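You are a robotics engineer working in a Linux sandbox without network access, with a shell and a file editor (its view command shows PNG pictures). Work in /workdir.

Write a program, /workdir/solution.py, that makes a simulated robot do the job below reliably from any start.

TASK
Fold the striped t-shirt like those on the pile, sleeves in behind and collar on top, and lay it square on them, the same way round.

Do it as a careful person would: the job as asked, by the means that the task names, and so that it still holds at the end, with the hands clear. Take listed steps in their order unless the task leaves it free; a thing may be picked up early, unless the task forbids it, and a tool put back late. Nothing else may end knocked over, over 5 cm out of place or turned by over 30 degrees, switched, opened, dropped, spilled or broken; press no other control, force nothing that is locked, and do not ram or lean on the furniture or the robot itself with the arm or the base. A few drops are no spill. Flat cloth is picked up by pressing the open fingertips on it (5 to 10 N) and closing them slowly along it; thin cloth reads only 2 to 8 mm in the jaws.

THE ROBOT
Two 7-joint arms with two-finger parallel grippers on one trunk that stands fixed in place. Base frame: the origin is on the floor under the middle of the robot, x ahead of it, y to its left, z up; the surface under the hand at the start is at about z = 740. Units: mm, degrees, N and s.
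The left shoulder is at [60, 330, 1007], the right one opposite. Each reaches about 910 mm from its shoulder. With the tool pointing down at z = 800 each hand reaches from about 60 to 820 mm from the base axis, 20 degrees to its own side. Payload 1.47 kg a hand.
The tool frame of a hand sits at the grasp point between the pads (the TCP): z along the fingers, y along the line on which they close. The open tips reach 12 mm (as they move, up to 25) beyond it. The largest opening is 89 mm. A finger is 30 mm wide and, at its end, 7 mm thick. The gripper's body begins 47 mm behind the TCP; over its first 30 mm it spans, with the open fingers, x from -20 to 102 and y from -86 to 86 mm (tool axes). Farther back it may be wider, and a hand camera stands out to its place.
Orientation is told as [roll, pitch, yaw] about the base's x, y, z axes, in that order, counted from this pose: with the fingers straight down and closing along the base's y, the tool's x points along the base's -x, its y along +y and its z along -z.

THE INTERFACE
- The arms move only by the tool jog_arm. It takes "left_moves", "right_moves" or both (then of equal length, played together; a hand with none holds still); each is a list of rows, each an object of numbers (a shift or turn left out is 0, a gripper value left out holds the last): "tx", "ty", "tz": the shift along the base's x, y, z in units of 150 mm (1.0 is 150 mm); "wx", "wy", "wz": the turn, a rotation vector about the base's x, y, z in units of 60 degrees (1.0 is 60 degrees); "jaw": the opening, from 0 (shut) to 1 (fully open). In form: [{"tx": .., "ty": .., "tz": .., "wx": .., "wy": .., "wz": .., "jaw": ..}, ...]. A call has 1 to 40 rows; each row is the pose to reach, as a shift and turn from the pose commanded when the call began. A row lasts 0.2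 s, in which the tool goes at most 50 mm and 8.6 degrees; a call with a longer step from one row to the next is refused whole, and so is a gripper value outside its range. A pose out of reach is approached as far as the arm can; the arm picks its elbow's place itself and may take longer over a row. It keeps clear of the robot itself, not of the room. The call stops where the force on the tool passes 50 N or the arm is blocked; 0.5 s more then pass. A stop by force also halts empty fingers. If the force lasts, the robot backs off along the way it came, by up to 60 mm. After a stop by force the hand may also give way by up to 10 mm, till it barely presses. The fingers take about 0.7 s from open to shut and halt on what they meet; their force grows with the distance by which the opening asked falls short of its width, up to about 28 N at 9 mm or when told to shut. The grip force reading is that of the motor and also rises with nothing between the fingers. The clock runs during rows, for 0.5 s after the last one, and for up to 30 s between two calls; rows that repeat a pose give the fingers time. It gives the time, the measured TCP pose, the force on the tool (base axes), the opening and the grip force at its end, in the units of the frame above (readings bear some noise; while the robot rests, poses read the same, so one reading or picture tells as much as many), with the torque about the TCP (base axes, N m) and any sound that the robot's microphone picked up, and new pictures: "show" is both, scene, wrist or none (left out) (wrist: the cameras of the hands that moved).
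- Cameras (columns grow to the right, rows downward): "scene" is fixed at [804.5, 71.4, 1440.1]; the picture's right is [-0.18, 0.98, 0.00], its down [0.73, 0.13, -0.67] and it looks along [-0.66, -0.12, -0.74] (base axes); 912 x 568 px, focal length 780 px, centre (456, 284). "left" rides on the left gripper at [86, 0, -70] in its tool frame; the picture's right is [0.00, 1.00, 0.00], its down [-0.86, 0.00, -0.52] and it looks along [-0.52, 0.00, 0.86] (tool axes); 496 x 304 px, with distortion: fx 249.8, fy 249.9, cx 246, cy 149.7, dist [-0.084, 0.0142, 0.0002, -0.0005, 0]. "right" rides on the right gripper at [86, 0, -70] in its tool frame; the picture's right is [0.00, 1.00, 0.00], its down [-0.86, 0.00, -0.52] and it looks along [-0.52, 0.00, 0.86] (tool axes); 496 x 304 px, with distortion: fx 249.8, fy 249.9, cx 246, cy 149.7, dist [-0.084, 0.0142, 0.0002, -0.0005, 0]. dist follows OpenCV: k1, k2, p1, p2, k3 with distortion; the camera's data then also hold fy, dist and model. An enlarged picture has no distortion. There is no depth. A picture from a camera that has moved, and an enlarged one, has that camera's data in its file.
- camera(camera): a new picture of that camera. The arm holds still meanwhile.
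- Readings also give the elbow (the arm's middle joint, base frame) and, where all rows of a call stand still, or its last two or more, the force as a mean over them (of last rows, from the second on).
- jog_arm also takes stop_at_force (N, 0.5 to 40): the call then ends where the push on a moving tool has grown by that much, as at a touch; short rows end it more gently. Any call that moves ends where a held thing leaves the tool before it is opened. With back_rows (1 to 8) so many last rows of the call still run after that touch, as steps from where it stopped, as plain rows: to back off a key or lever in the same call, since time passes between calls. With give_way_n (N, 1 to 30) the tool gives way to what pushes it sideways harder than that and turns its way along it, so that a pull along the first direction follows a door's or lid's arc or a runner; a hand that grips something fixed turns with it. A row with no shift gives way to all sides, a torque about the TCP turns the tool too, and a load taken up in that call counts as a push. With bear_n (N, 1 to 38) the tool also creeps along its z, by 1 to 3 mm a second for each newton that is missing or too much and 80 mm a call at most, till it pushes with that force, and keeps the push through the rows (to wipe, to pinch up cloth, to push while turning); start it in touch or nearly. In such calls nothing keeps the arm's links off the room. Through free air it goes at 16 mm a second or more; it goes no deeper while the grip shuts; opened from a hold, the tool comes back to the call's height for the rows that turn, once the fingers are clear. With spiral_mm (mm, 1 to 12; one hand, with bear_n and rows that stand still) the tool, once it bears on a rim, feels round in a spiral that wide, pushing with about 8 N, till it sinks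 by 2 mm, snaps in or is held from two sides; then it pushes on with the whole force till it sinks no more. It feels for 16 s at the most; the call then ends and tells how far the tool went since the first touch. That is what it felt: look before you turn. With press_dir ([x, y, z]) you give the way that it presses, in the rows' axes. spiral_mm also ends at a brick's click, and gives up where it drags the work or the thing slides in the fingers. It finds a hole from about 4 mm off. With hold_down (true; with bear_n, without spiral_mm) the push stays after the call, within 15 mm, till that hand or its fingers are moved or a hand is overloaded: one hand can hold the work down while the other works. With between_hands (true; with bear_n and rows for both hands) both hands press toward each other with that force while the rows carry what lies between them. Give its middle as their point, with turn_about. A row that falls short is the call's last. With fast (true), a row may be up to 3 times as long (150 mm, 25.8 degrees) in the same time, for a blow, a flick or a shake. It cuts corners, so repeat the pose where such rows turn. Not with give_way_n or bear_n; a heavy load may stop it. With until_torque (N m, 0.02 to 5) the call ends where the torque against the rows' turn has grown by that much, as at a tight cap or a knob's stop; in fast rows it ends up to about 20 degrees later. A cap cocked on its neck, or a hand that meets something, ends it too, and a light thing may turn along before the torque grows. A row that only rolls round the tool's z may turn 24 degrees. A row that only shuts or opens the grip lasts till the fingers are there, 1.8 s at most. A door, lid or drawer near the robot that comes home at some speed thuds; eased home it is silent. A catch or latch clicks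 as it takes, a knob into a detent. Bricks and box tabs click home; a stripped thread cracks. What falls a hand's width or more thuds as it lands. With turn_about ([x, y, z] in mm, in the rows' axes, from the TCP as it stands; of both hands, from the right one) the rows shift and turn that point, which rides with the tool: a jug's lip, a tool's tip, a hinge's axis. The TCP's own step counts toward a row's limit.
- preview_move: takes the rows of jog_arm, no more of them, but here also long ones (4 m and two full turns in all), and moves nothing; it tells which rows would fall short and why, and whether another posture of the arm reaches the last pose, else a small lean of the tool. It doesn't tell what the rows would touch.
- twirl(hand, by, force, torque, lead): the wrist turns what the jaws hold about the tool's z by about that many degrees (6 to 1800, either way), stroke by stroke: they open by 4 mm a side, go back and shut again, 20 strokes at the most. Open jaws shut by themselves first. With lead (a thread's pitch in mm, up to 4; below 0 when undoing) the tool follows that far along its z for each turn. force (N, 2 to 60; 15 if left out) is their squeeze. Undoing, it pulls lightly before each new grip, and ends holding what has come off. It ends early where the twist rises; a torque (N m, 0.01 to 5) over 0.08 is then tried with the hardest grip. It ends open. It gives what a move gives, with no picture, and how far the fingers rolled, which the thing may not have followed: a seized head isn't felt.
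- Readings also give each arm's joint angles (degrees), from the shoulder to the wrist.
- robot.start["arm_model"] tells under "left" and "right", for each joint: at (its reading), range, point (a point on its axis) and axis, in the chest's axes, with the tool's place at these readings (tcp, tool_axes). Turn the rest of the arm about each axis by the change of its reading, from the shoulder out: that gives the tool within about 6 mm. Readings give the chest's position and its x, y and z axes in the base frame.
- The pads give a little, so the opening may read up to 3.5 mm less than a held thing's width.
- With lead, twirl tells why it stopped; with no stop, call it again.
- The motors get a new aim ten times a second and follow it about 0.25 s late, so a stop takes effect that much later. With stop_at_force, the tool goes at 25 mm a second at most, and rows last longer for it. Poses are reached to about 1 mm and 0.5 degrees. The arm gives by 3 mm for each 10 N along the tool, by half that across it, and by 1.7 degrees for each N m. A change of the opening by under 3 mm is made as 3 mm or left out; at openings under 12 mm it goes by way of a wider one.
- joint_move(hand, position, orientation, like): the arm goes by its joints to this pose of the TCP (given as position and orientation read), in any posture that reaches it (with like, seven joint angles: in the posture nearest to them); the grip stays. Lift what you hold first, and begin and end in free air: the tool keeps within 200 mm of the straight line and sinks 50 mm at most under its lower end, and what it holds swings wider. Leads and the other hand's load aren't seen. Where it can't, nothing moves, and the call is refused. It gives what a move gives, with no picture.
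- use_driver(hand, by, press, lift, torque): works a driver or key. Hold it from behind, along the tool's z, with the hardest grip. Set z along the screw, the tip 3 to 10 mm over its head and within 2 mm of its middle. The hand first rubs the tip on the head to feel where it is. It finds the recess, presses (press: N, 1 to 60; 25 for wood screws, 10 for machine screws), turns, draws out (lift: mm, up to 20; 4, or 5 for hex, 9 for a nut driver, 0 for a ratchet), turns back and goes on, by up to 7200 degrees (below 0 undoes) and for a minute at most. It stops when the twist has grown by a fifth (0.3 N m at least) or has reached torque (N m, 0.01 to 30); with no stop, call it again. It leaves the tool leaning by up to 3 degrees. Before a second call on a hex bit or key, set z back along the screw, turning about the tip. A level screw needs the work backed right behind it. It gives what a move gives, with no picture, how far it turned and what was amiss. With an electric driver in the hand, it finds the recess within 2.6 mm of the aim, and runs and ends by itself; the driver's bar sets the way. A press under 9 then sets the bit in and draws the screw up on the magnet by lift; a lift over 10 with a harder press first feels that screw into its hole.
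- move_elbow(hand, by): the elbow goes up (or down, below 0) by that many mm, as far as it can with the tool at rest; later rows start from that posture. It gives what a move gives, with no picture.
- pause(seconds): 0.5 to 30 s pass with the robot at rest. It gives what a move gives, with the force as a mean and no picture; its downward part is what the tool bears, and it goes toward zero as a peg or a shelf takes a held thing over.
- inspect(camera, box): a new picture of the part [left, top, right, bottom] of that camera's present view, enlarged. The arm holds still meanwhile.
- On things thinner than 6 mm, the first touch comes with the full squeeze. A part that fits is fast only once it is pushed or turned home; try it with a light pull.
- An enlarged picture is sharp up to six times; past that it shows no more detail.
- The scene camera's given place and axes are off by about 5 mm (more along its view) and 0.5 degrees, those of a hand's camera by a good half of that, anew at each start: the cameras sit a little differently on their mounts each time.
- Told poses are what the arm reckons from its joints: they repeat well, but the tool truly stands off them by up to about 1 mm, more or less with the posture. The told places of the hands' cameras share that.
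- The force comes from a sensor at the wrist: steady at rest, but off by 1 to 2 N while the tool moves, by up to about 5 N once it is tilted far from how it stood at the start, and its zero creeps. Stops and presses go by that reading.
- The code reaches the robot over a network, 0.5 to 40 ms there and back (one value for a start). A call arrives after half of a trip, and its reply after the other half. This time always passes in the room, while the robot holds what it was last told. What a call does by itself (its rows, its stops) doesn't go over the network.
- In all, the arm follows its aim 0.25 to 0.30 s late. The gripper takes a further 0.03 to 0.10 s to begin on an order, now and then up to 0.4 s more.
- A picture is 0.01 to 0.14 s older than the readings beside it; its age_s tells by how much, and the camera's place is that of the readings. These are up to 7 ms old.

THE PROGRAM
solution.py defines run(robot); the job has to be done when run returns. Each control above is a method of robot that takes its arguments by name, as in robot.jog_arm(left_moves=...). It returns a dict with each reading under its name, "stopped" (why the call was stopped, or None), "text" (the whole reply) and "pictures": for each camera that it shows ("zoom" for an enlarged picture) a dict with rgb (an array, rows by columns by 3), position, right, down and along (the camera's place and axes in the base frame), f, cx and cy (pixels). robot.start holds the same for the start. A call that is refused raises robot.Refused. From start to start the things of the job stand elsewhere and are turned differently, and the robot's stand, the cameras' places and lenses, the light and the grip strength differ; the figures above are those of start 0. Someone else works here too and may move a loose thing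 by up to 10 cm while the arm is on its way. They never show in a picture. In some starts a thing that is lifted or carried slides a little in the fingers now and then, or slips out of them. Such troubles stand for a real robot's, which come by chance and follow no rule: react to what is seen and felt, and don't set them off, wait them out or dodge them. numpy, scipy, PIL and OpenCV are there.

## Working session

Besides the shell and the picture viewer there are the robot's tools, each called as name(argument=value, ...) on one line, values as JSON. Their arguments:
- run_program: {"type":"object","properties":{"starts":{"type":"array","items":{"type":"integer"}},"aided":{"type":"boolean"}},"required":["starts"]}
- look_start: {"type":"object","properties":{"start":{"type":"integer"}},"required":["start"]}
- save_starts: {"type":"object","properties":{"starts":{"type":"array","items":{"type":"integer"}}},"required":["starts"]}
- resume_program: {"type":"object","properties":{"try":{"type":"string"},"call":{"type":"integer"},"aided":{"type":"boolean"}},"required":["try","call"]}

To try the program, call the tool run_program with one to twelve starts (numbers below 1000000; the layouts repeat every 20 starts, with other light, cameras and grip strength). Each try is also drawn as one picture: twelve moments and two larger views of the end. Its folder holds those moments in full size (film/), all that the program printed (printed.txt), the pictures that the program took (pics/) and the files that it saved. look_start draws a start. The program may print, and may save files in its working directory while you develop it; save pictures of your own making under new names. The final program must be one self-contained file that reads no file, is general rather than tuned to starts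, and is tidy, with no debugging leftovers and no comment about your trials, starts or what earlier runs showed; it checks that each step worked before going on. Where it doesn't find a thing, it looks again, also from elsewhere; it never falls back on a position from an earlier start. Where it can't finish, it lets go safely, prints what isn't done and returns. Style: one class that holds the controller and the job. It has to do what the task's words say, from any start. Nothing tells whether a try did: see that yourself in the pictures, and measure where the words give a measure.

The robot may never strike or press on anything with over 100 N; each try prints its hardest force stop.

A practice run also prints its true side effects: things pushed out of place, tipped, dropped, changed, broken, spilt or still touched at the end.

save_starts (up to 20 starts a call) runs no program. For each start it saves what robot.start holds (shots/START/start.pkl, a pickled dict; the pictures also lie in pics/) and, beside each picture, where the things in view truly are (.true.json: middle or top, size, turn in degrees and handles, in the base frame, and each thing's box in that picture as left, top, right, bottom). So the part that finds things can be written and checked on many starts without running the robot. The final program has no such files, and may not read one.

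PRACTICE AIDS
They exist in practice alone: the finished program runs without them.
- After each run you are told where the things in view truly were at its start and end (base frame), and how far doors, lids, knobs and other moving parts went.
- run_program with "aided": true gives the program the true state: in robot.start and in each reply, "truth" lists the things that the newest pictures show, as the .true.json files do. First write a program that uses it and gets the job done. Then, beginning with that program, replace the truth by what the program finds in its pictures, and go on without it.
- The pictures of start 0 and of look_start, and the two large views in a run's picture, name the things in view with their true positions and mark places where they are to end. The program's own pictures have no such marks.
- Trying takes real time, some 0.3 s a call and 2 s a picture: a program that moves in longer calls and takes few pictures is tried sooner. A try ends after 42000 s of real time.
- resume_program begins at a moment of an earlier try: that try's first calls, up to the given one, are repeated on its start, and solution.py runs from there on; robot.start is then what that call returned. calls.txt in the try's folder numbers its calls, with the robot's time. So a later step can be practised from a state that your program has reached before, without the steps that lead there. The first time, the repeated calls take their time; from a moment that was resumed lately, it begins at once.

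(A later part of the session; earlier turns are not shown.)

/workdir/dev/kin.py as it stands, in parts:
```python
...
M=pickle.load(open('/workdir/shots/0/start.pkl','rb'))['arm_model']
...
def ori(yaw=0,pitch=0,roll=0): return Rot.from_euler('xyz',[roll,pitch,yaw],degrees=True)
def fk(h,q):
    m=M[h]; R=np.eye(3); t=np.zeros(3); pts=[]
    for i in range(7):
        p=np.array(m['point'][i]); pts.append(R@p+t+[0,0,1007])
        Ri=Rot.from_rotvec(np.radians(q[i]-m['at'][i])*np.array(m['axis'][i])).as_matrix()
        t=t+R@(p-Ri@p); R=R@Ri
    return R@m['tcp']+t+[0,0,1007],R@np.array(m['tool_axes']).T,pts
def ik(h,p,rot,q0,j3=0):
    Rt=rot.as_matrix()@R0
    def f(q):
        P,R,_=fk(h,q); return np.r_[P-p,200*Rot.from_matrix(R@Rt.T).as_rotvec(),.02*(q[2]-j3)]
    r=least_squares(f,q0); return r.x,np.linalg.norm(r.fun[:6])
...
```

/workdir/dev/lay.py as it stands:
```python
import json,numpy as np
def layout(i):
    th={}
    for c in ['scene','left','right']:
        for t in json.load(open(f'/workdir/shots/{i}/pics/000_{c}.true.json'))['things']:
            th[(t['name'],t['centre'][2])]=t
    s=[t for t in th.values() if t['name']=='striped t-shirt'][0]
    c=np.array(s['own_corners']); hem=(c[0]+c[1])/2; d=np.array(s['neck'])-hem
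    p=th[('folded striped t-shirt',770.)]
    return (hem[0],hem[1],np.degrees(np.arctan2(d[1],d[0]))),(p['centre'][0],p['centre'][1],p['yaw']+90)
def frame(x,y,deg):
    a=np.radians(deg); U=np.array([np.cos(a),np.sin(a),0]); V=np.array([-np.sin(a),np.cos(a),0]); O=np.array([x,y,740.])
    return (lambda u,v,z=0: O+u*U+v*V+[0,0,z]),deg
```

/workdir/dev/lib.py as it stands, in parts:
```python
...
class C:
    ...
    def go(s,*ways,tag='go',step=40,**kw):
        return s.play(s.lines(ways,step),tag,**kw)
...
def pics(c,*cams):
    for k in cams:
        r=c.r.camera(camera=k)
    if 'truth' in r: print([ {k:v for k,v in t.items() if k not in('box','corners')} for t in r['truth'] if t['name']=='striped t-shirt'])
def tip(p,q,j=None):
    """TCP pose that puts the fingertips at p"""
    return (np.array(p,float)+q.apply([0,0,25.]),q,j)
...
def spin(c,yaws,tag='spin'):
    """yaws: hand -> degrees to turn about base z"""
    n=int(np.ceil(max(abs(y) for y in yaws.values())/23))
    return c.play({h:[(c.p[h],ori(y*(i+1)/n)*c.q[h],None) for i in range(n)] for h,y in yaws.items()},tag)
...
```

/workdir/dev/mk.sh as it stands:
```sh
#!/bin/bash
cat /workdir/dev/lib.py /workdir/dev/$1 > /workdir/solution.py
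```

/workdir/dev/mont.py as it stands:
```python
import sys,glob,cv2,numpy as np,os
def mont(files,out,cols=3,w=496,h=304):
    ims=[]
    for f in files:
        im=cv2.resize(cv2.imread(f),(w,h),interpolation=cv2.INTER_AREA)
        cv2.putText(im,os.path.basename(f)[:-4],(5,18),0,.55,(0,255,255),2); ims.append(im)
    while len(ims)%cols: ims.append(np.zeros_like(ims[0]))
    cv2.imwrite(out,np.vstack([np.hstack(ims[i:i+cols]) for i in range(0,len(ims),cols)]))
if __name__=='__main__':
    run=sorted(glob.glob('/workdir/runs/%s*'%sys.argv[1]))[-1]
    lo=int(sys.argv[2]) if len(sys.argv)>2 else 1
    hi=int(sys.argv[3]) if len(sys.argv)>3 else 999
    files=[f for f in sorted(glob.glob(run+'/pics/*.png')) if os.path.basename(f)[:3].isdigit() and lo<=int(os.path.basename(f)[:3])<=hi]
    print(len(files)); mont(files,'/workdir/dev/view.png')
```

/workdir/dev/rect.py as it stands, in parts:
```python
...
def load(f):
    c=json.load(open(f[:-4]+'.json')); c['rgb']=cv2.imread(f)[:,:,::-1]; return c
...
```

View /workdir/dev/view.png

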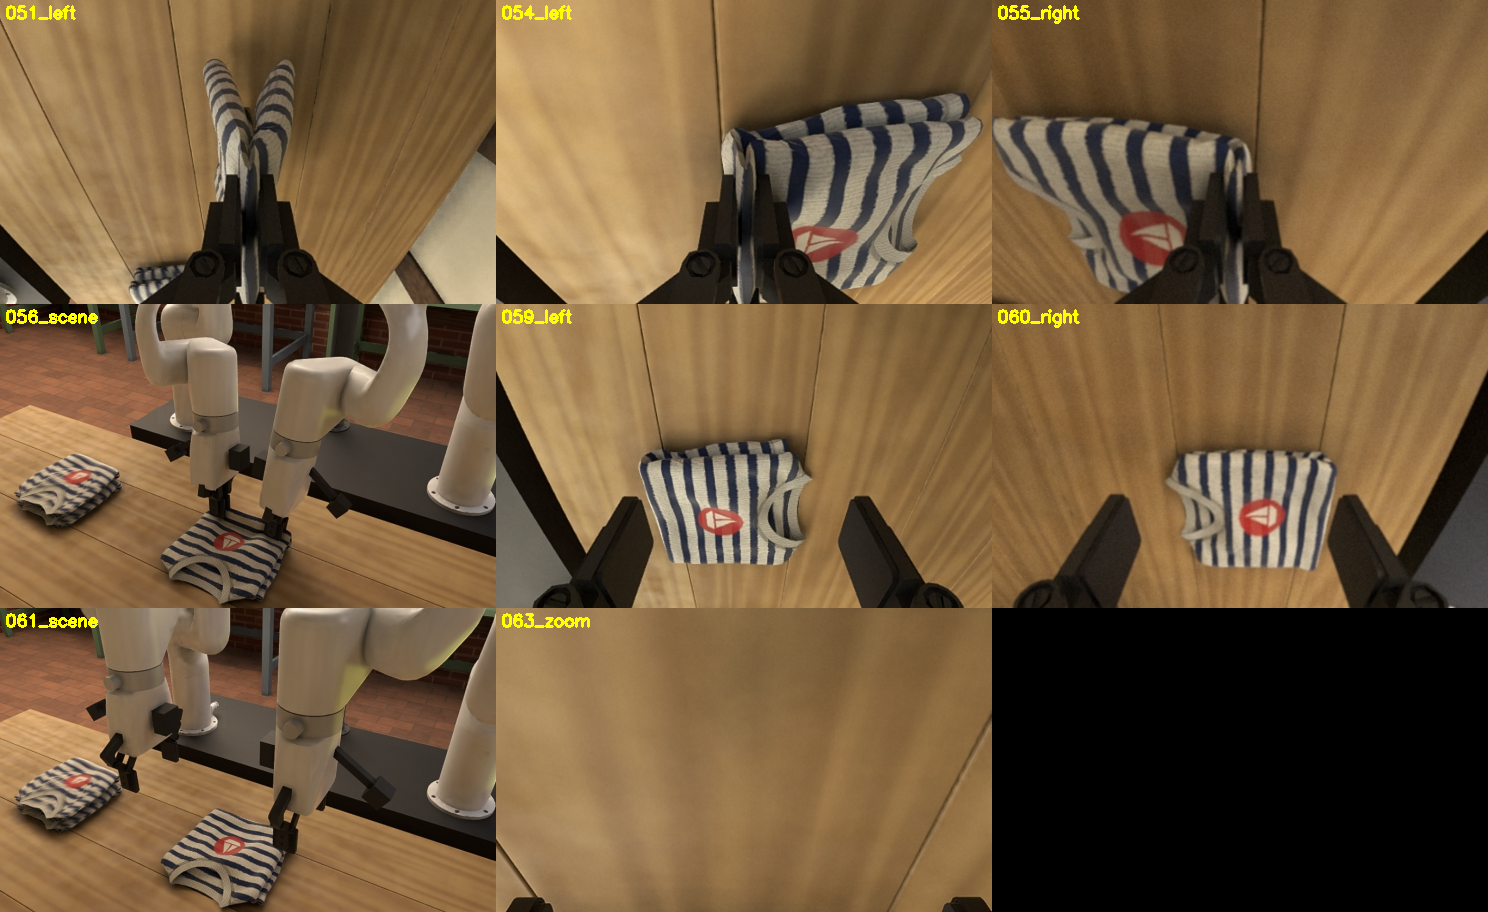

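```bash
cd /workdir; python3 dev/mont.py 011; cat runs/011_start18/printed.txt | head -80
```

```text
15
go         t=81.6 real=4 stop=None
      l [429.5, 182.1, 869.5] [-0.1, 0.0, -90.2] F [0.1, 0.3, -0.2] gap 53.7 0.1
      r [434.6, -157.4, 870.6] [-0.1, 0.2, 89.7] F [0.0, 0.4, 0.4] gap 52.8 0.1
spin       t=83.0 real=7 stop=None
      l [429.0, 182.2, 869.6] [0.0, 0.1, 179.5] F [-0.4, -0.1, -0.3] gap 53.7 0.1
      r [435.0, -157.5, 870.2] [0.0, -0.2, -179.9] F [0.0, 0.3, -0.1] gap 52.8 0.0
beside     t=85.0 real=12 stop=None
      l [430.8, 108.7, 785.0] [38.0, -0.4, -178.6] F [0.1, -0.3, -0.5] gap 56.4 0.2
      r [432.8, -84.5, 784.8] [-38.2, -0.2, -179.3] F [-0.6, -0.7, 1.9] gap 56.1 0.0
low        t=86.2 real=16 stop=None
      l [430.1, 108.2, 779.1] [37.9, -0.4, -179.1] F [0.4, -0.1, -0.2] gap 56.4 0.1
      r [434.6, -84.4, 779.3] [-38.1, -0.1, -178.8] F [-0.1, -0.2, 1.6] gap 56.1 0.0
[{'name': 'striped t-shirt', 'centre': [423.0, 12.0, 753.0], 'top_z': 774.0, 'own_corners': [[497.0, 81.0, 748.0], [494.0, -37.0, 760.0], [461.0, 28.0, 749.0], [451.0, 55.0, 751.0]], 'lies_open': 0.32, 'neck': [512.0, 9.0, 743.0]}]
slide      t=87.7 real=35 stop=None
      l [431.2, 69.1, 779.1] [38.1, 0.3, -179.1] F [0.2, 0.1, -0.4] gap 56.4 0.1
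      r [432.3, -45.3, 779.9] [-37.6, 0.2, -178.9] F [-0.3, -0.1, 1.5] gap 56.1 0.4
[{'name': 'striped t-shirt', 'centre': [423.0, 14.0, 754.0], 'top_z': 778.0, 'own_corners': [[494.0, 83.0, 748.0], [493.0, -33.0, 760.0], [461.0, 30.0, 749.0], [451.0, 55.0, 752.0]], 'lies_open': 0.3, 'neck': [513.0, 10.0, 742.0]}]
shut       t=89.9 real=134 stop=None
      l [430.0, 89.7, 769.0] [38.6, 0.1, -179.1] F [1.0, -6.3, 4.1] gap 9.3 28.4
      r [433.1, -65.1, 767.4] [-38.6, 0.0, -178.8] F [0.2, 6.2, 4.1] gap 7.5 5.9
[{'name': 'striped t-shirt', 'centre': [423.0, 22.0, 751.0], 'top_z': 780.0, 'own_corners': [[493.0, 88.0, 749.0], [487.0, -26.0, 757.0], [457.0, 45.0, 752.0], [451.0, 65.0, 744.0]], 'lies_open': 0.29, 'neck': [508.0, 20.0, 744.0]}]
NOTE ['stopped in row 4 (right hand): the held thing left the tool; the commanded pose is now the measured one']
lift       t=91.0 real=169 stop=stopped in row 4 (right hand): the held thing left the tool; the commanded pose is now the measured one
      l [431.2, 97.8, 822.0] [37.6, 0.3, -178.9] F [0.5, 0.4, 0.1] gap 8.4 28.4
      r [433.6, -74.3, 821.6] [-37.8, 0.2, -179.4] F [-1.1, -0.3, 0.8] gap 0.0 20.1
[{'name': 'striped t-shirt', 'centre': [423.0, 41.0, 776.0], 'top_z': 833.0, 'own_corners': [[494.0, 99.0, 801.0], [494.0, 1.0, 757.0], [460.0, 58.0, 778.0], [452.0, 75.0, 794.0]], 'lies_open': 0.26, 'neck': [506.0, 53.0, 761.0]}]
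carry      t=94.0 real=242 stop=None
      l [449.0, -276.1, 811.4] [38.5, 0.1, 177.1] F [-0.5, 2.4, 6.4] gap 8.4 27.8
      r [440.5, -442.1, 807.6] [-38.1, 0.1, 177.1] F [0.1, 0.0, 1.8] gap 0.0 20.4
[{'name': 'striped t-shirt', 'centre': [442.0, -266.0, 779.0], 'top_z': 831.0, 'own_corners': [[512.0, -283.0, 798.0], [515.0, -220.0, 744.0], [479.0, -268.0, 770.0], [468.0, -300.0, 786.0]], 'lies_open': 0.19, 'neck': [513.0, -281.0, 782.0]}]
off        t=96.8 real=300 stop=None
      l [450.0, -224.9, 878.3] [37.5, -0.1, 176.8] F [0.0, 0.3, -0.8] gap 34.5 0.0
      r [435.7, -488.7, 879.8] [-37.9, -0.1, 177.0] F [-0.4, 0.0, 1.4] gap 33.6 0.0
go         t=99.8 real=316 stop=None
      l [429.8, 110.4, 990.5] [0.0, 0.0, -179.7] F [0.0, 0.2, 0.1] gap 88.8 0.0
      r [504.3, -362.1, 999.4] [-0.3, 0.2, 176.6] F [0.3, -0.1, -0.3] gap 88.5 0.1
[{'name': 'striped t-shirt', 'centre': [439.0, -255.0, 775.0], 'top_z': 818.0, 'own_corners': [[511.0, -264.0, 784.0], [514.0, -211.0, 753.0], [475.0, -263.0, 762.0], [466.0, -284.0, 790.0]], 'lies_open': 0.18, 'neck': [516.0, -280.0, 778.0]}]
```

View /workdir/dev/view.png

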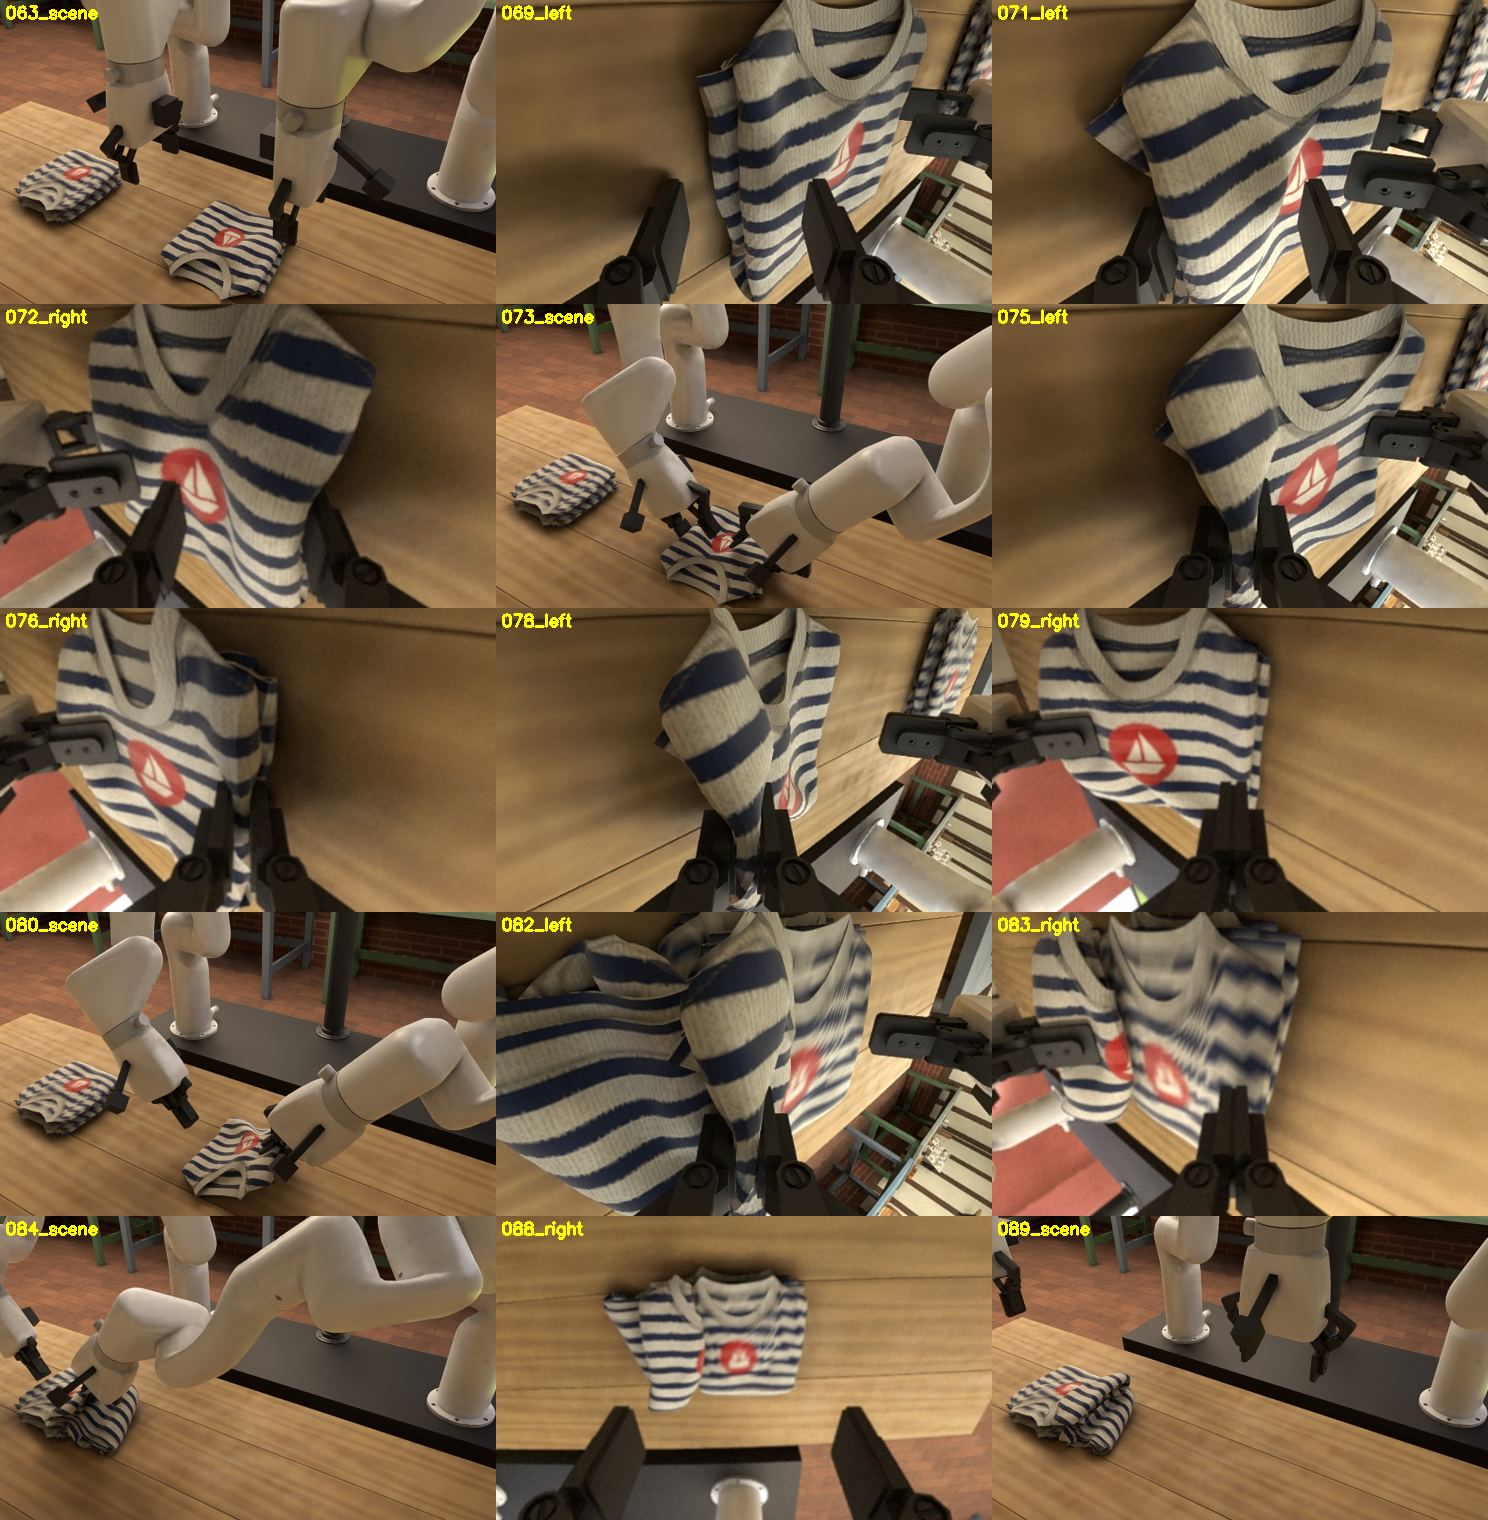

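```bash
cd /workdir/dev; cat > k3.py <<'E'
import sys; sys.path.insert(0,'/workdir/dev')
from kin import *; from lay import *
import pickle
np.set_printoptions(precision=0,suppress=True,linewidth=200)
for h in M: 
    if h in('left','right'): print(h,M[h]['range'],np.round(M[h]['point']).tolist(),M[h]['tcp'])
for i in range(0,20,3):
    s=pickle.load(open(f'/workdir/shots/{i}/start.pkl','rb')); print(i,s['chest position'],s['arm_model']['left']['point'][1], [k for k in s if 'left' not in k and 'right' not in k])
def pose(h,G,b,u,z,t,lean,v=54):
    S=1 if h=='left' else -1
    q=ori(b)*ori(0,-t)*ori(0,0,-S*lean)*ori(90)
    return G(u,S*v,z)+q.apply([0,0,24.5]),q
def slack(h,p,q):
    sh=np.array([60,330*(1 if h=='left' else -1),1007]); z=q.apply([0,0,-1.]); c=p-247*z-sh
    al=c@z; return 649-np.hypot(al,np.linalg.norm(c-al*z)-76)
path=[(85,225),(85,195),(30,135),(-35,85),(-62,64)]
for i in range(20):
    G,b=frame(*layout(i)[1]); out=[]
    for lean in (10,20,30,40):
        r=[]
        for u,z in path:
            ts=[t for t in range(0,75,2) if slack('left',*pose('left',G,b,u,z,t,lean))>8]
            r.append(ts[0] if ts else -1)
        out.append(r)
    print(i,np.round(layout(i)[1]),out)
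E
python3 k3.py
```

```text
left [[-175.0, 175.0], [-116.0, 118.0], [-175.0, 175.0], [-3.0, 181.0], [-175.0, 175.0], [-95.0, 178.0], [-175.0, 175.0]] [[60.0, 330.0, 0.0], [60.0, 330.0, 0.0], [-16.0, 390.0, 277.0], [30.0, 371.0, 293.0], [350.0, 227.0, 300.0], [350.0, 227.0, 300.0], [419.0, 195.0, 203.0]] [419.3, 195.4, 53.5]
right [[-175.0, 175.0], [-116.0, 118.0], [-175.0, 175.0], [-3.0, 181.0], [-175.0, 175.0], [-95.0, 178.0], [-175.0, 175.0]] [[60.0, -330.0, 0.0], [60.0, -330.0, 0.0], [39.0, -442.0, 270.0], [88.0, -424.0, 281.0], [391.0, -260.0, 214.0], [391.0, -260.0, 214.0], [454.0, -218.0, 117.0]] [454.4, -218.5, -33.0]
0 [0.1, 0.0, 1007.0] [60.0, 330.0, 0.0] ['stopped', 'text', 't', 'chest position', 'chest axes', 'pictures', 'arm_model']
3 [0.0, 0.0, 1007.1] [60.0, 330.0, 0.0] ['stopped', 'text', 't', 'chest position', 'chest axes', 'pictures', 'arm_model']
6 [0.0, 0.1, 1007.0] [60.0, 330.0, 0.0] ['stopped', 'text', 't', 'chest position', 'chest axes', 'pictures', 'arm_model']
9 [-0.2, -0.2, 1007.1] [60.0, 330.0, 0.0] ['stopped', 'text', 't', 'chest position', 'chest axes', 'pictures', 'arm_model']
12 [-0.0, -0.1, 1007.1] [60.0, 330.0, 0.0] ['stopped', 'text', 't', 'chest position', 'chest axes', 'pictures', 'arm_model']
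15 [-0.2, 0.1, 1006.9] [60.0, 330.0, 0.0] ['stopped', 'text', 't', 'chest position', 'chest axes', 'pictures', 'arm_model']
18 [-0.0, 0.1, 1007.1] [60.0, 330.0, 0.0] ['stopped', 'text', 't', 'chest position', 'chest axes', 'pictures', 'arm_model']
0 [ 414. -357.  -14.] [[24, 22, 6, 0, 0], [16, 14, 0, 0, 0], [8, 6, 0, 0, 0], [0, 0, 0, 0, 0]]
1 [ 512. -404.  -19.] [[58, 58, 36, 18, 12], [50, 50, 28, 10, 4], [46, 46, 24, 4, 0], [44, 44, 20, 0, 0]]
2 [ 350. -336.    0.] [[0, 0, 0, 0, 0], [0, 0, 0, 0, 0], [0, 0, 0, 0, 0], [0, 0, 0, 0, 0]]
3 [ 538. -367.  -26.] [[54, 52, 32, 14, 8], [50, 48, 28, 10, 4], [48, 46, 26, 6, 0], [50, 48, 24, 4, 0]]
4 [ 397. -356.   -5.] [[18, 14, 0, 0, 0], [6, 2, 0, 0, 0], [0, 0, 0, 0, 0], [0, 0, 0, 0, 0]]
5 [ 434. -376.   12.] [[30, 24, 6, 0, 0], [4, 0, 0, 0, 0], [0, 0, 0, 0, 0], [0, 0, 0, 0, 0]]
6 [ 404. -352.  -12.] [[20, 18, 2, 0, 0], [12, 8, 0, 0, 0], [2, 0, 0, 0, 0], [0, 0, 0, 0, 0]]
7 [ 420. -390.    2.] [[32, 28, 12, 0, 0], [14, 12, 0, 0, 0], [0, 0, 0, 0, 0], [0, 0, 0, 0, 0]]
8 [ 370. -228.  -32.] [[0, 0, 0, 0, 0], [0, 0, 0, 0, 0], [0, 0, 0, 0, 0], [0, 0, 0, 0, 0]]
9 [ 411. -368.   -2.] [[22, 20, 4, 0, 0], [10, 6, 0, 0, 0], [0, 0, 0, 0, 0], [0, 0, 0, 0, 0]]
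10 [ 512. -229.    5.] [[6, 2, 0, 0, 0], [0, 0, 0, 0, 0], [0, 0, 0, 0, 0], [0, 0, 0, 0, 0]]
11 [ 453. -364.    0.] [[30, 26, 10, 0, 0], [16, 12, 0, 0, 0], [2, 0, 0, 0, 0], [0, 0, 0, 0, 0]]
12 [ 517. -367.   -7.] [[44, 42, 24, 8, 2], [34, 32, 14, 0, 0], [26, 24, 6, 0, 0], [18, 16, 0, 0, 0]]
13 [ 437. -376.    0.] [[30, 28, 10, 0, 0], [16, 12, 0, 0, 0], [2, 0, 0, 0, 0], [0, 0, 0, 0, 0]]
14 [ 366. -347.  -35.] [[22, 20, 6, 0, 0], [18, 16, 2, 0, 0], [16, 14, 0, 0, 0], [12, 12, 0, 0, 0]]
15 [ 433. -292.   11.] [[0, 0, 0, 0, 0], [0, 0, 0, 0, 0], [0, 0, 0, 0, 0], [0, 0, 0, 0, 0]]
16 [ 379. -311.  -25.] [[14, 10, 0, 0, 0], [8, 6, 0, 0, 0], [2, 0, 0, 0, 0], [0, 0, 0, 0, 0]]
17 [ 482. -309.  -18.] [[26, 24, 8, 0, 0], [20, 18, 2, 0, 0], [14, 12, 0, 0, 0], [10, 8, 0, 0, 0]]
18 [ 444. -358.   -3.] [[26, 24, 8, 0, 0], [14, 12, 0, 0, 0], [2, 0, 0, 0, 0], [0, 0, 0, 0, 0]]
19 [ 354. -413.   10.] [[30, 24, 4, 0, 0], [0, 0, 0, 0, 0], [0, 0, 0, 0, 0], [0, 0, 0, 0, 0]]
```

```bash
cd /workdir/dev; cat >> lib.py <<'E'
S=dict(left=1,right=-1)
LEAN=dict(left=20,right=15)
def QH(h,a,t): return ori(a)*ori(0,-t)*ori(0,0,-S[h]*LEAN[h])*ori(90)
def slack(h,p,q):
    z=q.apply([0,0,-1.]); c=p-247*z-np.array([60,330*S[h],1007]); al=c@z
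    return 649-np.hypot(al,np.linalg.norm(c-al*z)-76)
def both(F,a,u,z,t,j=None,v=54,**k):
    while t<64 and slack('left',*tip(F(u,v,z),QH('left',a,t))[:2])<8: t+=2
    return {**{h:tip(F(u,S[h]*v,z),QH(h,a,t),j) for h in H},**k}
E
python3 - <<'E'
import sys; sys.path.insert(0,'/workdir/dev')
from lay import *
L=[tuple(int(round(x)) for x in layout(i)[1]) for i in range(20)]
open('/workdir/dev/e9.py','w').write('''
PILES=%r
def run(robot):
    c=C(robot); c.log=lambda tag:None
    P,a=frame(300,10,5)
    c.go(dict(left=(P(172,170,200),ori(a),.45),right=(P(172,-170,200),ori(a),.45)),step=48)
    spin(c,dict(left=90,right=-270))
    J=lambda tag: print('  ',tag,[round(x) for x in c.last['left_joint angles']],[round(x) for x in c.last['right_joint angles']],c.last['stopped'],c.last['t'])
    for i in (18,1,3,14,19,8,2,10,12,5):
        G,b=frame(*PILES[i]); print('LAYOUT',i,PILES[i])
        c.go(both(P,a,172,240,0,0),both(P,a,172,60,0),step=48); J('pinch')
        c.go(both(P,a,172,230,8),both(G,b,85,225,25),step=35); J('start')
        if i in(18,1,14): pics(c,'left','right','scene') if 0 else [robot.camera(camera=k) for k in ('left','right','scene')]
        c.go(both(G,b,85,195,25),both(G,b,30,135,20),both(G,b,-35,85,12),both(G,b,-62,66,10),step=30); J('end')
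        if i in(18,1,14): [robot.camera(camera=k) for k in ('left','right','scene')]
        c.go(both(G,b,-85,110,10,.4),both(G,b,-60,200,0),step=40); J('off')
'''%L)
E
./mk.sh e9.py
```

```text
(no output)
```

run_program(starts=[18])

```text
start 18: the program ran to its end; ended at 133 s after 60 calls; force stops 0; side effects: none; picture: runs/012_start18/film.png
truly, at the start (base frame, mm): striped t-shirt middle [450.0, 54.0, 742.0], its own corners (two of the hem, then the upper outer ends) [[253.0, 164.0, 742.0], [287.0, -103.0, 744.0], [564.0, -143.0, 743.0], [511.0, 272.0, 743.0]], the middle of its top edge [610.0, 74.0, 742.0], 100% lying open; folded striped t-shirt middle [444.0, -358.0, 770.0], turned -93.0 degrees; folded striped t-shirt middle [452.0, -358.0, 750.0], turned -95.0 degrees
truly, at the end (base frame, mm): striped t-shirt middle [450.0, 54.0, 742.0], its own corners (two of the hem, then the upper outer ends) [[253.0, 164.0, 742.0], [287.0, -103.0, 744.0], [564.0, -143.0, 743.0], [511.0, 272.0, 743.0]], the middle of its top edge [610.0, 74.0, 742.0], 100% lying open; folded striped t-shirt middle [444.0, -358.0, 770.0], turned -93.0 degrees; folded striped t-shirt middle [452.0, -358.0, 750.0], turned -95.0 degrees
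, 17, 135, 32, 29, -86] [87, 30, -59, 121, 55, 49, 78] None 59.3
   start [52, 43, 24, 64, -43, 54, 1] [116, 23, -152, 138, 44, 65, 19] None 64.3
   end [56, 49, 25, 79, -41, 39, 17] [108, 19, -151, 158, 34, 51, 10] None 67.6
   off [49, 44, 36, 68, -26, 56, 4] [103, 32, -148, 140, 24, 82, 23] None 69.9
LAYOUT 8 (370, -228, -32)
   pinch [-8, 11, 34, 136, 26, 27, -81] [98, 50, -78, 119, 73, 68, 69] None 74.2
   start [15, 27, 42, 98, -11, 32, -70] [128, 71, -136, 159, 60, 64, 77] None 78.3
NOTE ["right hand out of reach, approached as far as the arm can: row 7 (row 7: the arm would meet the robot's body; short by 8.0 mm and 1.0 degrees)"]
SHORT left 58.5 4.5
SHORT right 66.5 5.3
   end [12, 27, 44, 118, -8, 23, -69] [175, 56, -150, 180, 41, 37, 107] short 81.8
NOTE ["right hand out of reach, approached as far as the arm can: row 1 (row 1: the arm would meet the robot's body; short by 38.0 mm and 3.0 degrees)"]
SHORT left 95.2 12.2
SHORT right 105.0 15.3
   off [7, 22, 49, 124, -3, 23, -70] [175, 56, -150, 180, 41, 37, 107] short 83.1
LAYOUT 2 (350, -336, 0)
   pinch [-23, 14, 49, 136, 16, 25, -75] [159, -26, -127, 125, -13, 33, 124] None 86.0
   start [-76, -39, 124, 89, 33, 38, -52] [131, 36, -156, 149, 47, 59, 36] None 90.5
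   end [-72, -40, 138, 104, 48, 28, -53] [123, 42, -149, 173, 48, 56, 24] None 93.8
   off [-73, -30, 131, 94, 39, 52, -46] [114, 50, -151, 151, 32, 88, 37] None 95.5
LAYOUT 10 (512, -229, 5)
   pinch [-40, 22, 65, 137, -5, 24, -59] [98, 52, -79, 119, 74, 70, 69] None 98.8
   start [-96, -39, 128, 87, 40, 39, -68] [88, 32, -100, 122, 65, 59, 40] None 102.7
   end [-90, -37, 139, 107, 52, 29, -70] [95, 34, -97, 145, 68, 55, 33] None 105.8
   off [-92, -28, 132, 94, 41, 56, -60] [99, 36, -114, 128, 47, 82, 50] None 107.3
LAYOUT 12 (517, -367, -7)
   pinch [-95, -19, 120, 133, 57, 41, -102] [98, 53, -80, 119, 74, 70, 69] None 110.0
   start [-114, -64, 138, 39, 37, 47, -62] [81, 24, -105, 127, 68, 48, 30] None 115.0
   end [-102, -54, 147, 73, 46, 42, -67] [76, 25, -96, 144, 60, 50, 30] None 118.1
   off [-113, -55, 146, 45, 44, 74, -56] [82, 31, -114, 126, 41, 80, 48] None 119.8
LAYOUT 5 (434, -376, 12)
   pinch [-104, -15, 130, 133, 52, 38, -100] [99, 55, -81, 119, 77, 72, 68] None 122.9
   start [-100, -46, 144, 65, 13, 46, -29] [89, 22, -117, 127, 53, 66, 21] None 127.6
   end [-93, -48, 154, 82, 22, 33, -24] [82, 19, -112, 149, 47, 53, 12] None 130.9
   off [-99, -40, 153, 70, 27, 55, -27] [85, 32, -123, 131, 35, 84, 24] None 132.6
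```

```bash
cd /workdir; head -50 runs/012_start18/printed.txt; python3 dev/mont.py 012
```

```text
LAYOUT 18 (444, -358, -3)
   pinch [35, 9, -8, 135, 38, 30, -91] [98, 51, -78, 119, 73, 68, 69] None 6.3
   start [56, 43, -2, 64, -7, 42, -38] [97, 26, -124, 133, 56, 58, 34] None 11.1
   end [58, 40, 5, 92, -1, 26, -32] [99, 28, -121, 156, 58, 51, 25] None 13.6
   off [54, 35, 8, 74, 7, 54, -37] [97, 36, -131, 137, 38, 82, 41] None 15.4
LAYOUT 1 (512, -404, -19)
   pinch [28, 10, -2, 135, 36, 30, -89] [99, 54, -81, 119, 76, 72, 68] None 19.3
   start [54, 63, -4, 43, -15, 21, -53] [87, 32, -111, 140, 104, 40, 4] None 24.5
   end [48, 58, 14, 59, -1, 43, -56] [77, 33, -100, 147, 67, 53, 36] None 27.7
   off [49, 55, 14, 44, -2, 62, -55] [88, 42, -125, 138, 54, 75, 46] None 29.4
LAYOUT 3 (538, -367, -26)
   pinch [20, 9, 7, 135, 34, 29, -87] [100, 59, -83, 119, 80, 75, 68] None 32.7
   start [46, 64, 9, 43, -8, 22, -73] [84, 50, -105, 139, 107, 44, 23] None 37.8
   end [41, 57, 17, 62, 0, 46, -70] [83, 46, -98, 147, 79, 59, 46] None 40.5
   off [42, 53, 18, 47, 0, 64, -67] [92, 50, -122, 139, 60, 76, 57] None 42.1
LAYOUT 14 (366, -347, -35)
   pinch [16, 9, 11, 136, 34, 28, -87] [100, 60, -84, 118, 80, 77, 68] None 45.8
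   start [44, 46, 21, 61, -7, 45, -71] [105, 63, -139, 156, 63, 67, 55] None 50.8
NOTE ["right hand out of reach, approached as far as the arm can: row 8 (row 8: the arm would meet the robot's body; short by 16.0 mm and 2.0 degrees)"]
SHORT left 32.0 2.2
SHORT right 49.3 3.8
   end [39, 38, 25, 94, -2, 31, -68] [150, 56, -160, 181, 40, 42, 79] short 54.4
NOTE ["right hand out of reach, approached as far as the arm can: row 1 (row 1: the arm would meet the robot's body; short by 30.0 mm and 2.0 degrees)"]
SHORT left 104.2 11.1
SHORT right 108.7 13.4
   off [38, 34, 27, 100, -1, 31, -68] [150, 57, -161, 181, 40, 44, 79] short 55.4
LAYOUT 19 (354, -413, 10)
   pinch [10, 10, 17, 135, 32, 29, -86] [87, 30, -59, 121, 55, 49, 78] None 59.3
   start [52, 43, 24, 64, -43, 54, 1] [116, 23, -152, 138, 44, 65, 19] None 64.3
   end [56, 49, 25, 79, -41, 39, 17] [108, 19, -151, 158, 34, 51, 10] None 67.6
   off [49, 44, 36, 68, -26, 56, 4] [103, 32, -148, 140, 24, 82, 23] None 69.9
LAYOUT 8 (370, -228, -32)
   pinch [-8, 11, 34, 136, 26, 27, -81] [98, 50, -78, 119, 73, 68, 69] None 74.2
   start [15, 27, 42, 98, -11, 32, -70] [128, 71, -136, 159, 60, 64, 77] None 78.3
NOTE ["right hand out of reach, approached as far as the arm can: row 7 (row 7: the arm would meet the robot's body; short by 8.0 mm and 1.0 degrees)"]
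SHORT left 58.5 4.5
SHORT right 66.5 5.3
   end [12, 27, 44, 118, -8, 23, -69] [175, 56, -150, 180, 41, 37, 107] short 81.8
NOTE ["right hand out of reach, approached as far as the arm can: row 1 (row 1: the arm would meet the robot's body; short by 38.0 mm and 3.0 degrees)"]
SHORT left 95.2 12.2
SHORT right 105.0 15.3
   off [7, 22, 49, 124, -3, 23, -70] [175, 56, -150, 180, 41, 37, 107] short 83.1
LAYOUT 2 (350, -336, 0)
   pinch [-23, 14, 49, 136, 16, 25, -75] [159, -26, -127, 125, -13, 33, 124] None 86.0
   start [-76, -39, 124, 89, 33, 38, -52] [131, 36, -156, 149, 47, 59, 36] None 90.5
   end [-72, -40, 138, 104, 48, 28, -53] [123, 42, -149, 173, 48, 56, 24] None 93.8
   off [-73, -30, 131, 94, 39, 52, -46] [114, 50, -151, 151, 32, 88, 37] None 95.5
LAYOUT 10 (512, -229, 5)
   pinch [-40, 22, 65, 137, -5, 24, -59] [98, 52, -79, 119, 74, 70, 69] None 98.8
   start [-96, -39, 128, 87, 40, 39, -68] [88, 32, -100, 122, 65, 59, 40] None 102.7
18
```

View /workdir/dev/view.png

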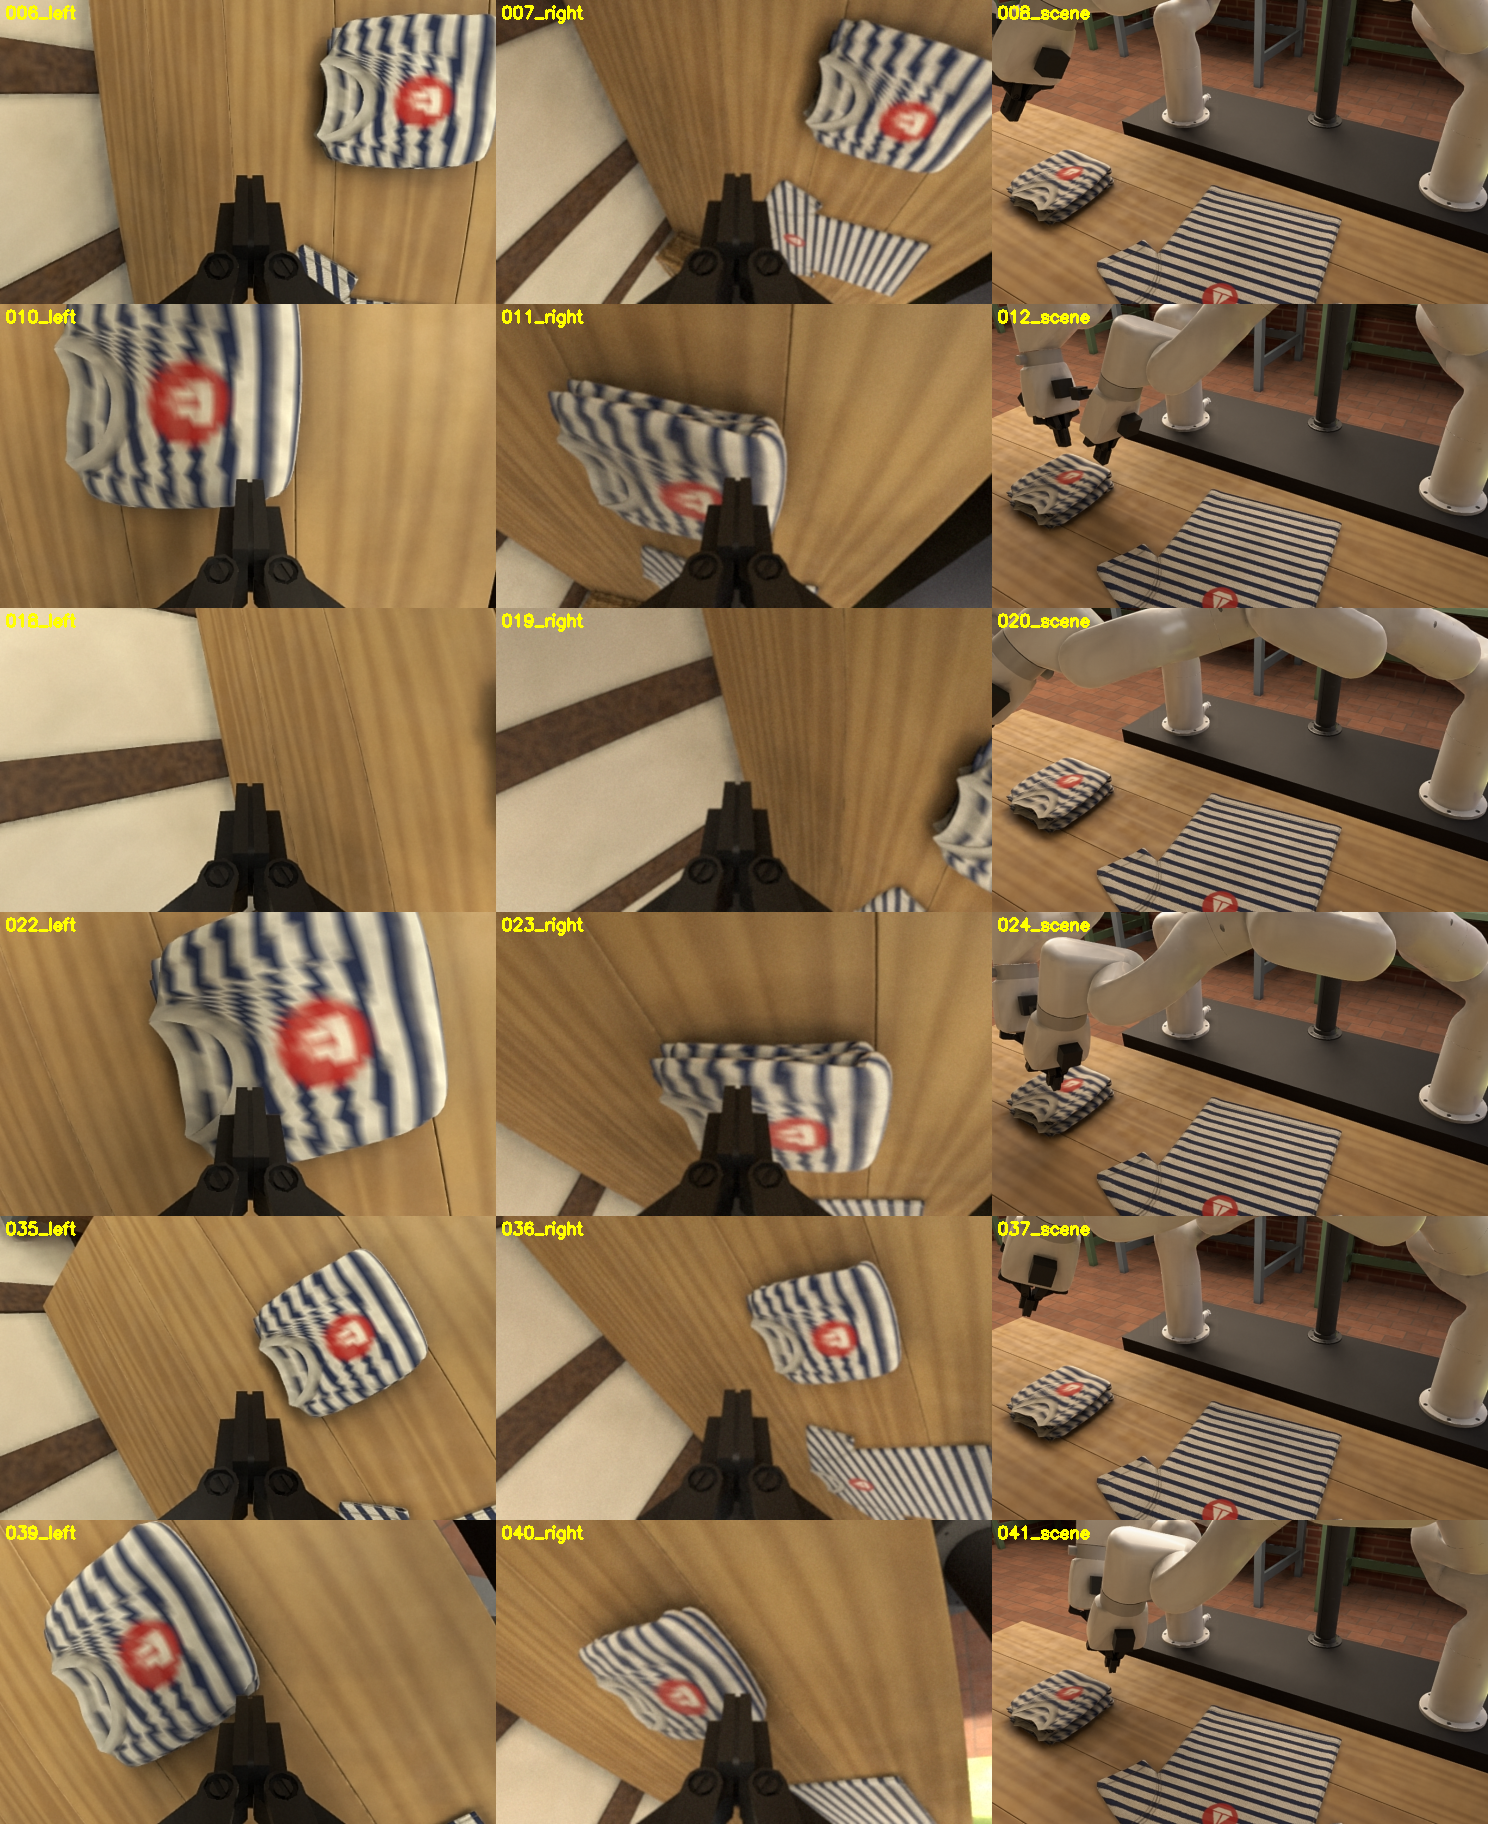

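```bash
cd /workdir/dev; cat > k4.py <<'E'
import sys; sys.path.insert(0,'/workdir/dev')
from kin import *; from lay import *
np.set_printoptions(precision=0,suppress=True,linewidth=200)
sh=np.array([60,-330,1007])
for q in ([150,56,-160,181,40,42,79],[175,56,-150,180,41,37,107],[123,42,-149,173,48,56,24],[108,19,-151,158,34,51,10]):
    p,R,pts=fk('right',q); print(p,'elbow',pts[3],'wrist',pts[4],np.linalg.norm(pts[4]-sh), 'flange axis pt',p-247*R[:,2], np.linalg.norm((p-247*R[:,2]-sh)))
def pose(h,G,b,u,z,t,lean,v=54):
    S=1 if h=='left' else -1
    q=ori(b)*ori(0,-t)*ori(0,0,-S*lean)*ori(90)
    return G(u,S*v,z)+q.apply([0,0,24.5]),q
for i in (14,8,16,2):
    G,b=frame(*layout(i)[1])
    for lean,t in ((15,10),(15,0),(8,0),(8,-10),(0,0)):
        p,q=pose('right',G,b,-62,64,t,lean)
        for j3 in (0,):
            x,e=ik('right',p,q,[0,-20,0,160,0,40,90],j3); pts=fk('right',x)[2]
            print(i,lean,t,x,round(e,1),'elbow',pts[3],'wrist',pts[4],round(np.linalg.norm(pts[4]-sh)),round(np.linalg.norm(p+q.apply([0,0,247])-sh)))
E
python3 k4.py
```

```text
[ 308. -383.  857.] elbow [-117. -207. 1212.] wrist [ 174. -347. 1075.] 134.03379965176498 flange axis pt [ 227. -400. 1090.] 198.80215620676051
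[ 323. -271.  865.] elbow [-154. -285. 1209.] wrist [ 169. -274. 1073.] 139.13400395772098 flange axis pt [ 239. -292. 1097.] 203.9108912141831
[ 281. -398.  830.] elbow [  -6. -179. 1255.] wrist [ 207. -394. 1077.] 175.2576984466403 flange axis pt [ 240. -462. 1065.] 230.85201746375844
[ 299. -489.  832.] elbow [  68. -273. 1299.] wrist [ 241. -489. 1083.] 252.74219371965867 flange axis pt [ 269. -558. 1067.] 314.93608854651023
14 15 10 [-15. -64.   0. 189.  17.  41.  97.] 0.0 elbow [-171. -267. 1184.] wrist [ 141. -352. 1047.] 93 167
14 15 0 [-19. -45.  -0. 180.  21.  43.  91.] 0.0 elbow [-102. -276. 1251.] wrist [ 181. -371. 1066.] 140 210
14 8 0 [-13. -43.  -0. 178.  11.  43. 104.] 0.0 elbow [ -99. -294. 1256.] wrist [ 192. -360. 1070.] 149 220
14 8 -10 [-16. -31.   0. 169.  14.  49.  99.] 0.0 elbow [ -40. -301. 1286.] wrist [ 233. -381. 1080.] 195 262
14 0 0 [ -7. -39.   0. 175.   0.  44. 118.] 0.0 elbow [ -83. -314. 1267.] wrist [ 209. -347. 1075.] 165 236
8 15 10 [ 21. -57.  -0. 189.   3.  30. 139.] 0.0 elbow [-142. -405. 1212.] wrist [ 144. -299. 1039.] 95 171
8 15 0 [ 15. -46.   0. 182.  18.  34. 122.] 0.0 elbow [-107. -374. 1250.] wrist [ 176. -300. 1056.] 130 203
8 8 0 [ 18. -40.  -0. 177.   9.  37. 133.] 0.0 elbow [ -80. -375. 1266.] wrist [ 194. -287. 1065.] 153 226
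8 8 -10 [ 11. -31.  -0. 170.  19.  44. 120.] 0.0 elbow [ -43. -351. 1286.] wrist [ 233. -295. 1075.] 189 258
8 0 0 [ 21. -33.   0. 172.   0.  41. 143.] 0.0 elbow [ -47. -372. 1282.] wrist [ 218. -268. 1075.] 183 255
16 15 10 [ -9. -52.   0. 186.  21.  35.  89.] 0.0 elbow [-137. -300. 1228.] wrist [ 162. -345. 1049.] 111 184
16 15 0 [-12. -38.   0. 176.  23.  41.  86.] 0.0 elbow [ -77. -301. 1270.] wrist [ 204. -361. 1067.] 159 229
16 8 0 [ -7. -37.   0. 175.  12.  40. 100.] 0.0 elbow [ -75. -314. 1272.] wrist [ 211. -348. 1071.] 165 237
16 8 -10 [-10. -26.   0. 166.  14.  48.  96.] 0.0 elbow [ -20. -316. 1293.] wrist [ 255. -363. 1081.] 211 279
16 0 0 [ -1. -34.   0. 173.   0.  42. 114.] 0.0 elbow [ -63. -328. 1278.] wrist [ 224. -332. 1075.] 178 250
2 15 10 [-29. -37.   0. 175.  26.  44.  40.] 0.0 elbow [ -58. -264. 1272.] wrist [ 192. -404. 1069.] 163 231
2 15 0 [-26. -28.  -0. 168.  18.  48.  51.] 0.0 elbow [ -22. -289. 1290.] wrist [ 229. -414. 1079.] 202 269
2 8 0 [-21. -32.  -0. 171.  11.  45.  61.] 0.0 elbow [ -45. -290. 1283.] wrist [ 221. -392. 1078.] 187 257
2 8 -10 [-19. -22.  -0. 162.   6.  52.  68.] 0.0 elbow [   2. -310. 1298.] wrist [ 266. -400. 1085.] 231 298
2 0 0 [-15. -36.   0. 173.   0.  43.  75.] 0.0 elbow [ -65. -297. 1275.] wrist [ 214. -371. 1075.] 174 246
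```

```bash
cd /workdir/dev; cat > e10.py <<'E'
def run(robot):
    c=C(robot)
    P,a=frame(267,59,7); G,b=frame(444,-358,-3)
    c.go(dict(left=(P(172,170,200),ori(a),.45),right=(P(172,-170,200),ori(a),.45)),step=48)
    spin(c,dict(left=90,right=-270))
    w=50
    c.go(both(P,a,172,70,0,w/89),both(P,a,172,24,0,step=25),tag='over')
    robot.camera(camera='left')
    ways=[both(P,a,172,8,0,rows=3),dict(rows=2)]
    for k,g in enumerate((40,30,22,14,0)): ways.append(both(P,a,172,8+.15*(k%2==0),0,g/89))
    ways.append(dict(rows=1))
    c.go(*ways,bear_n=7,press_dir=[0,0,-1],tag='pinch'); pics(c,'left','right')
    c.go(both(P,a,172,25,0),both(P,a,178,100,0),both(P,a,185,222,10),step=30,tag='up'); pics(c,'left','right','scene')
    c.go(both(G,b,85,222,20),step=35,tag='carry'); pics(c,'left','right','scene')
    c.go(both(G,b,82,192,20),both(G,b,52,176,18),both(G,b,5,136,15),step=22,tag='down'); pics(c,'right','scene')
    c.go(both(G,b,-42,88,10),both(G,b,-62,66,8),step=22,tag='down'); pics(c,'left','right','scene')
    c.go(both(G,b,-64,68,8,36/89),both(G,b,-70,72,8),both(G,b,-80,112,6),both(G,b,-60,190,0),step=20,tag='off')
    c.go(dict(left=(P(172,0,260),ori(90),1),right=(G(0,-20,250),ori(b+90),1)),step=45); pics(c,'right','scene')
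E
./mk.sh e10.py
```

```text
(no output)
```

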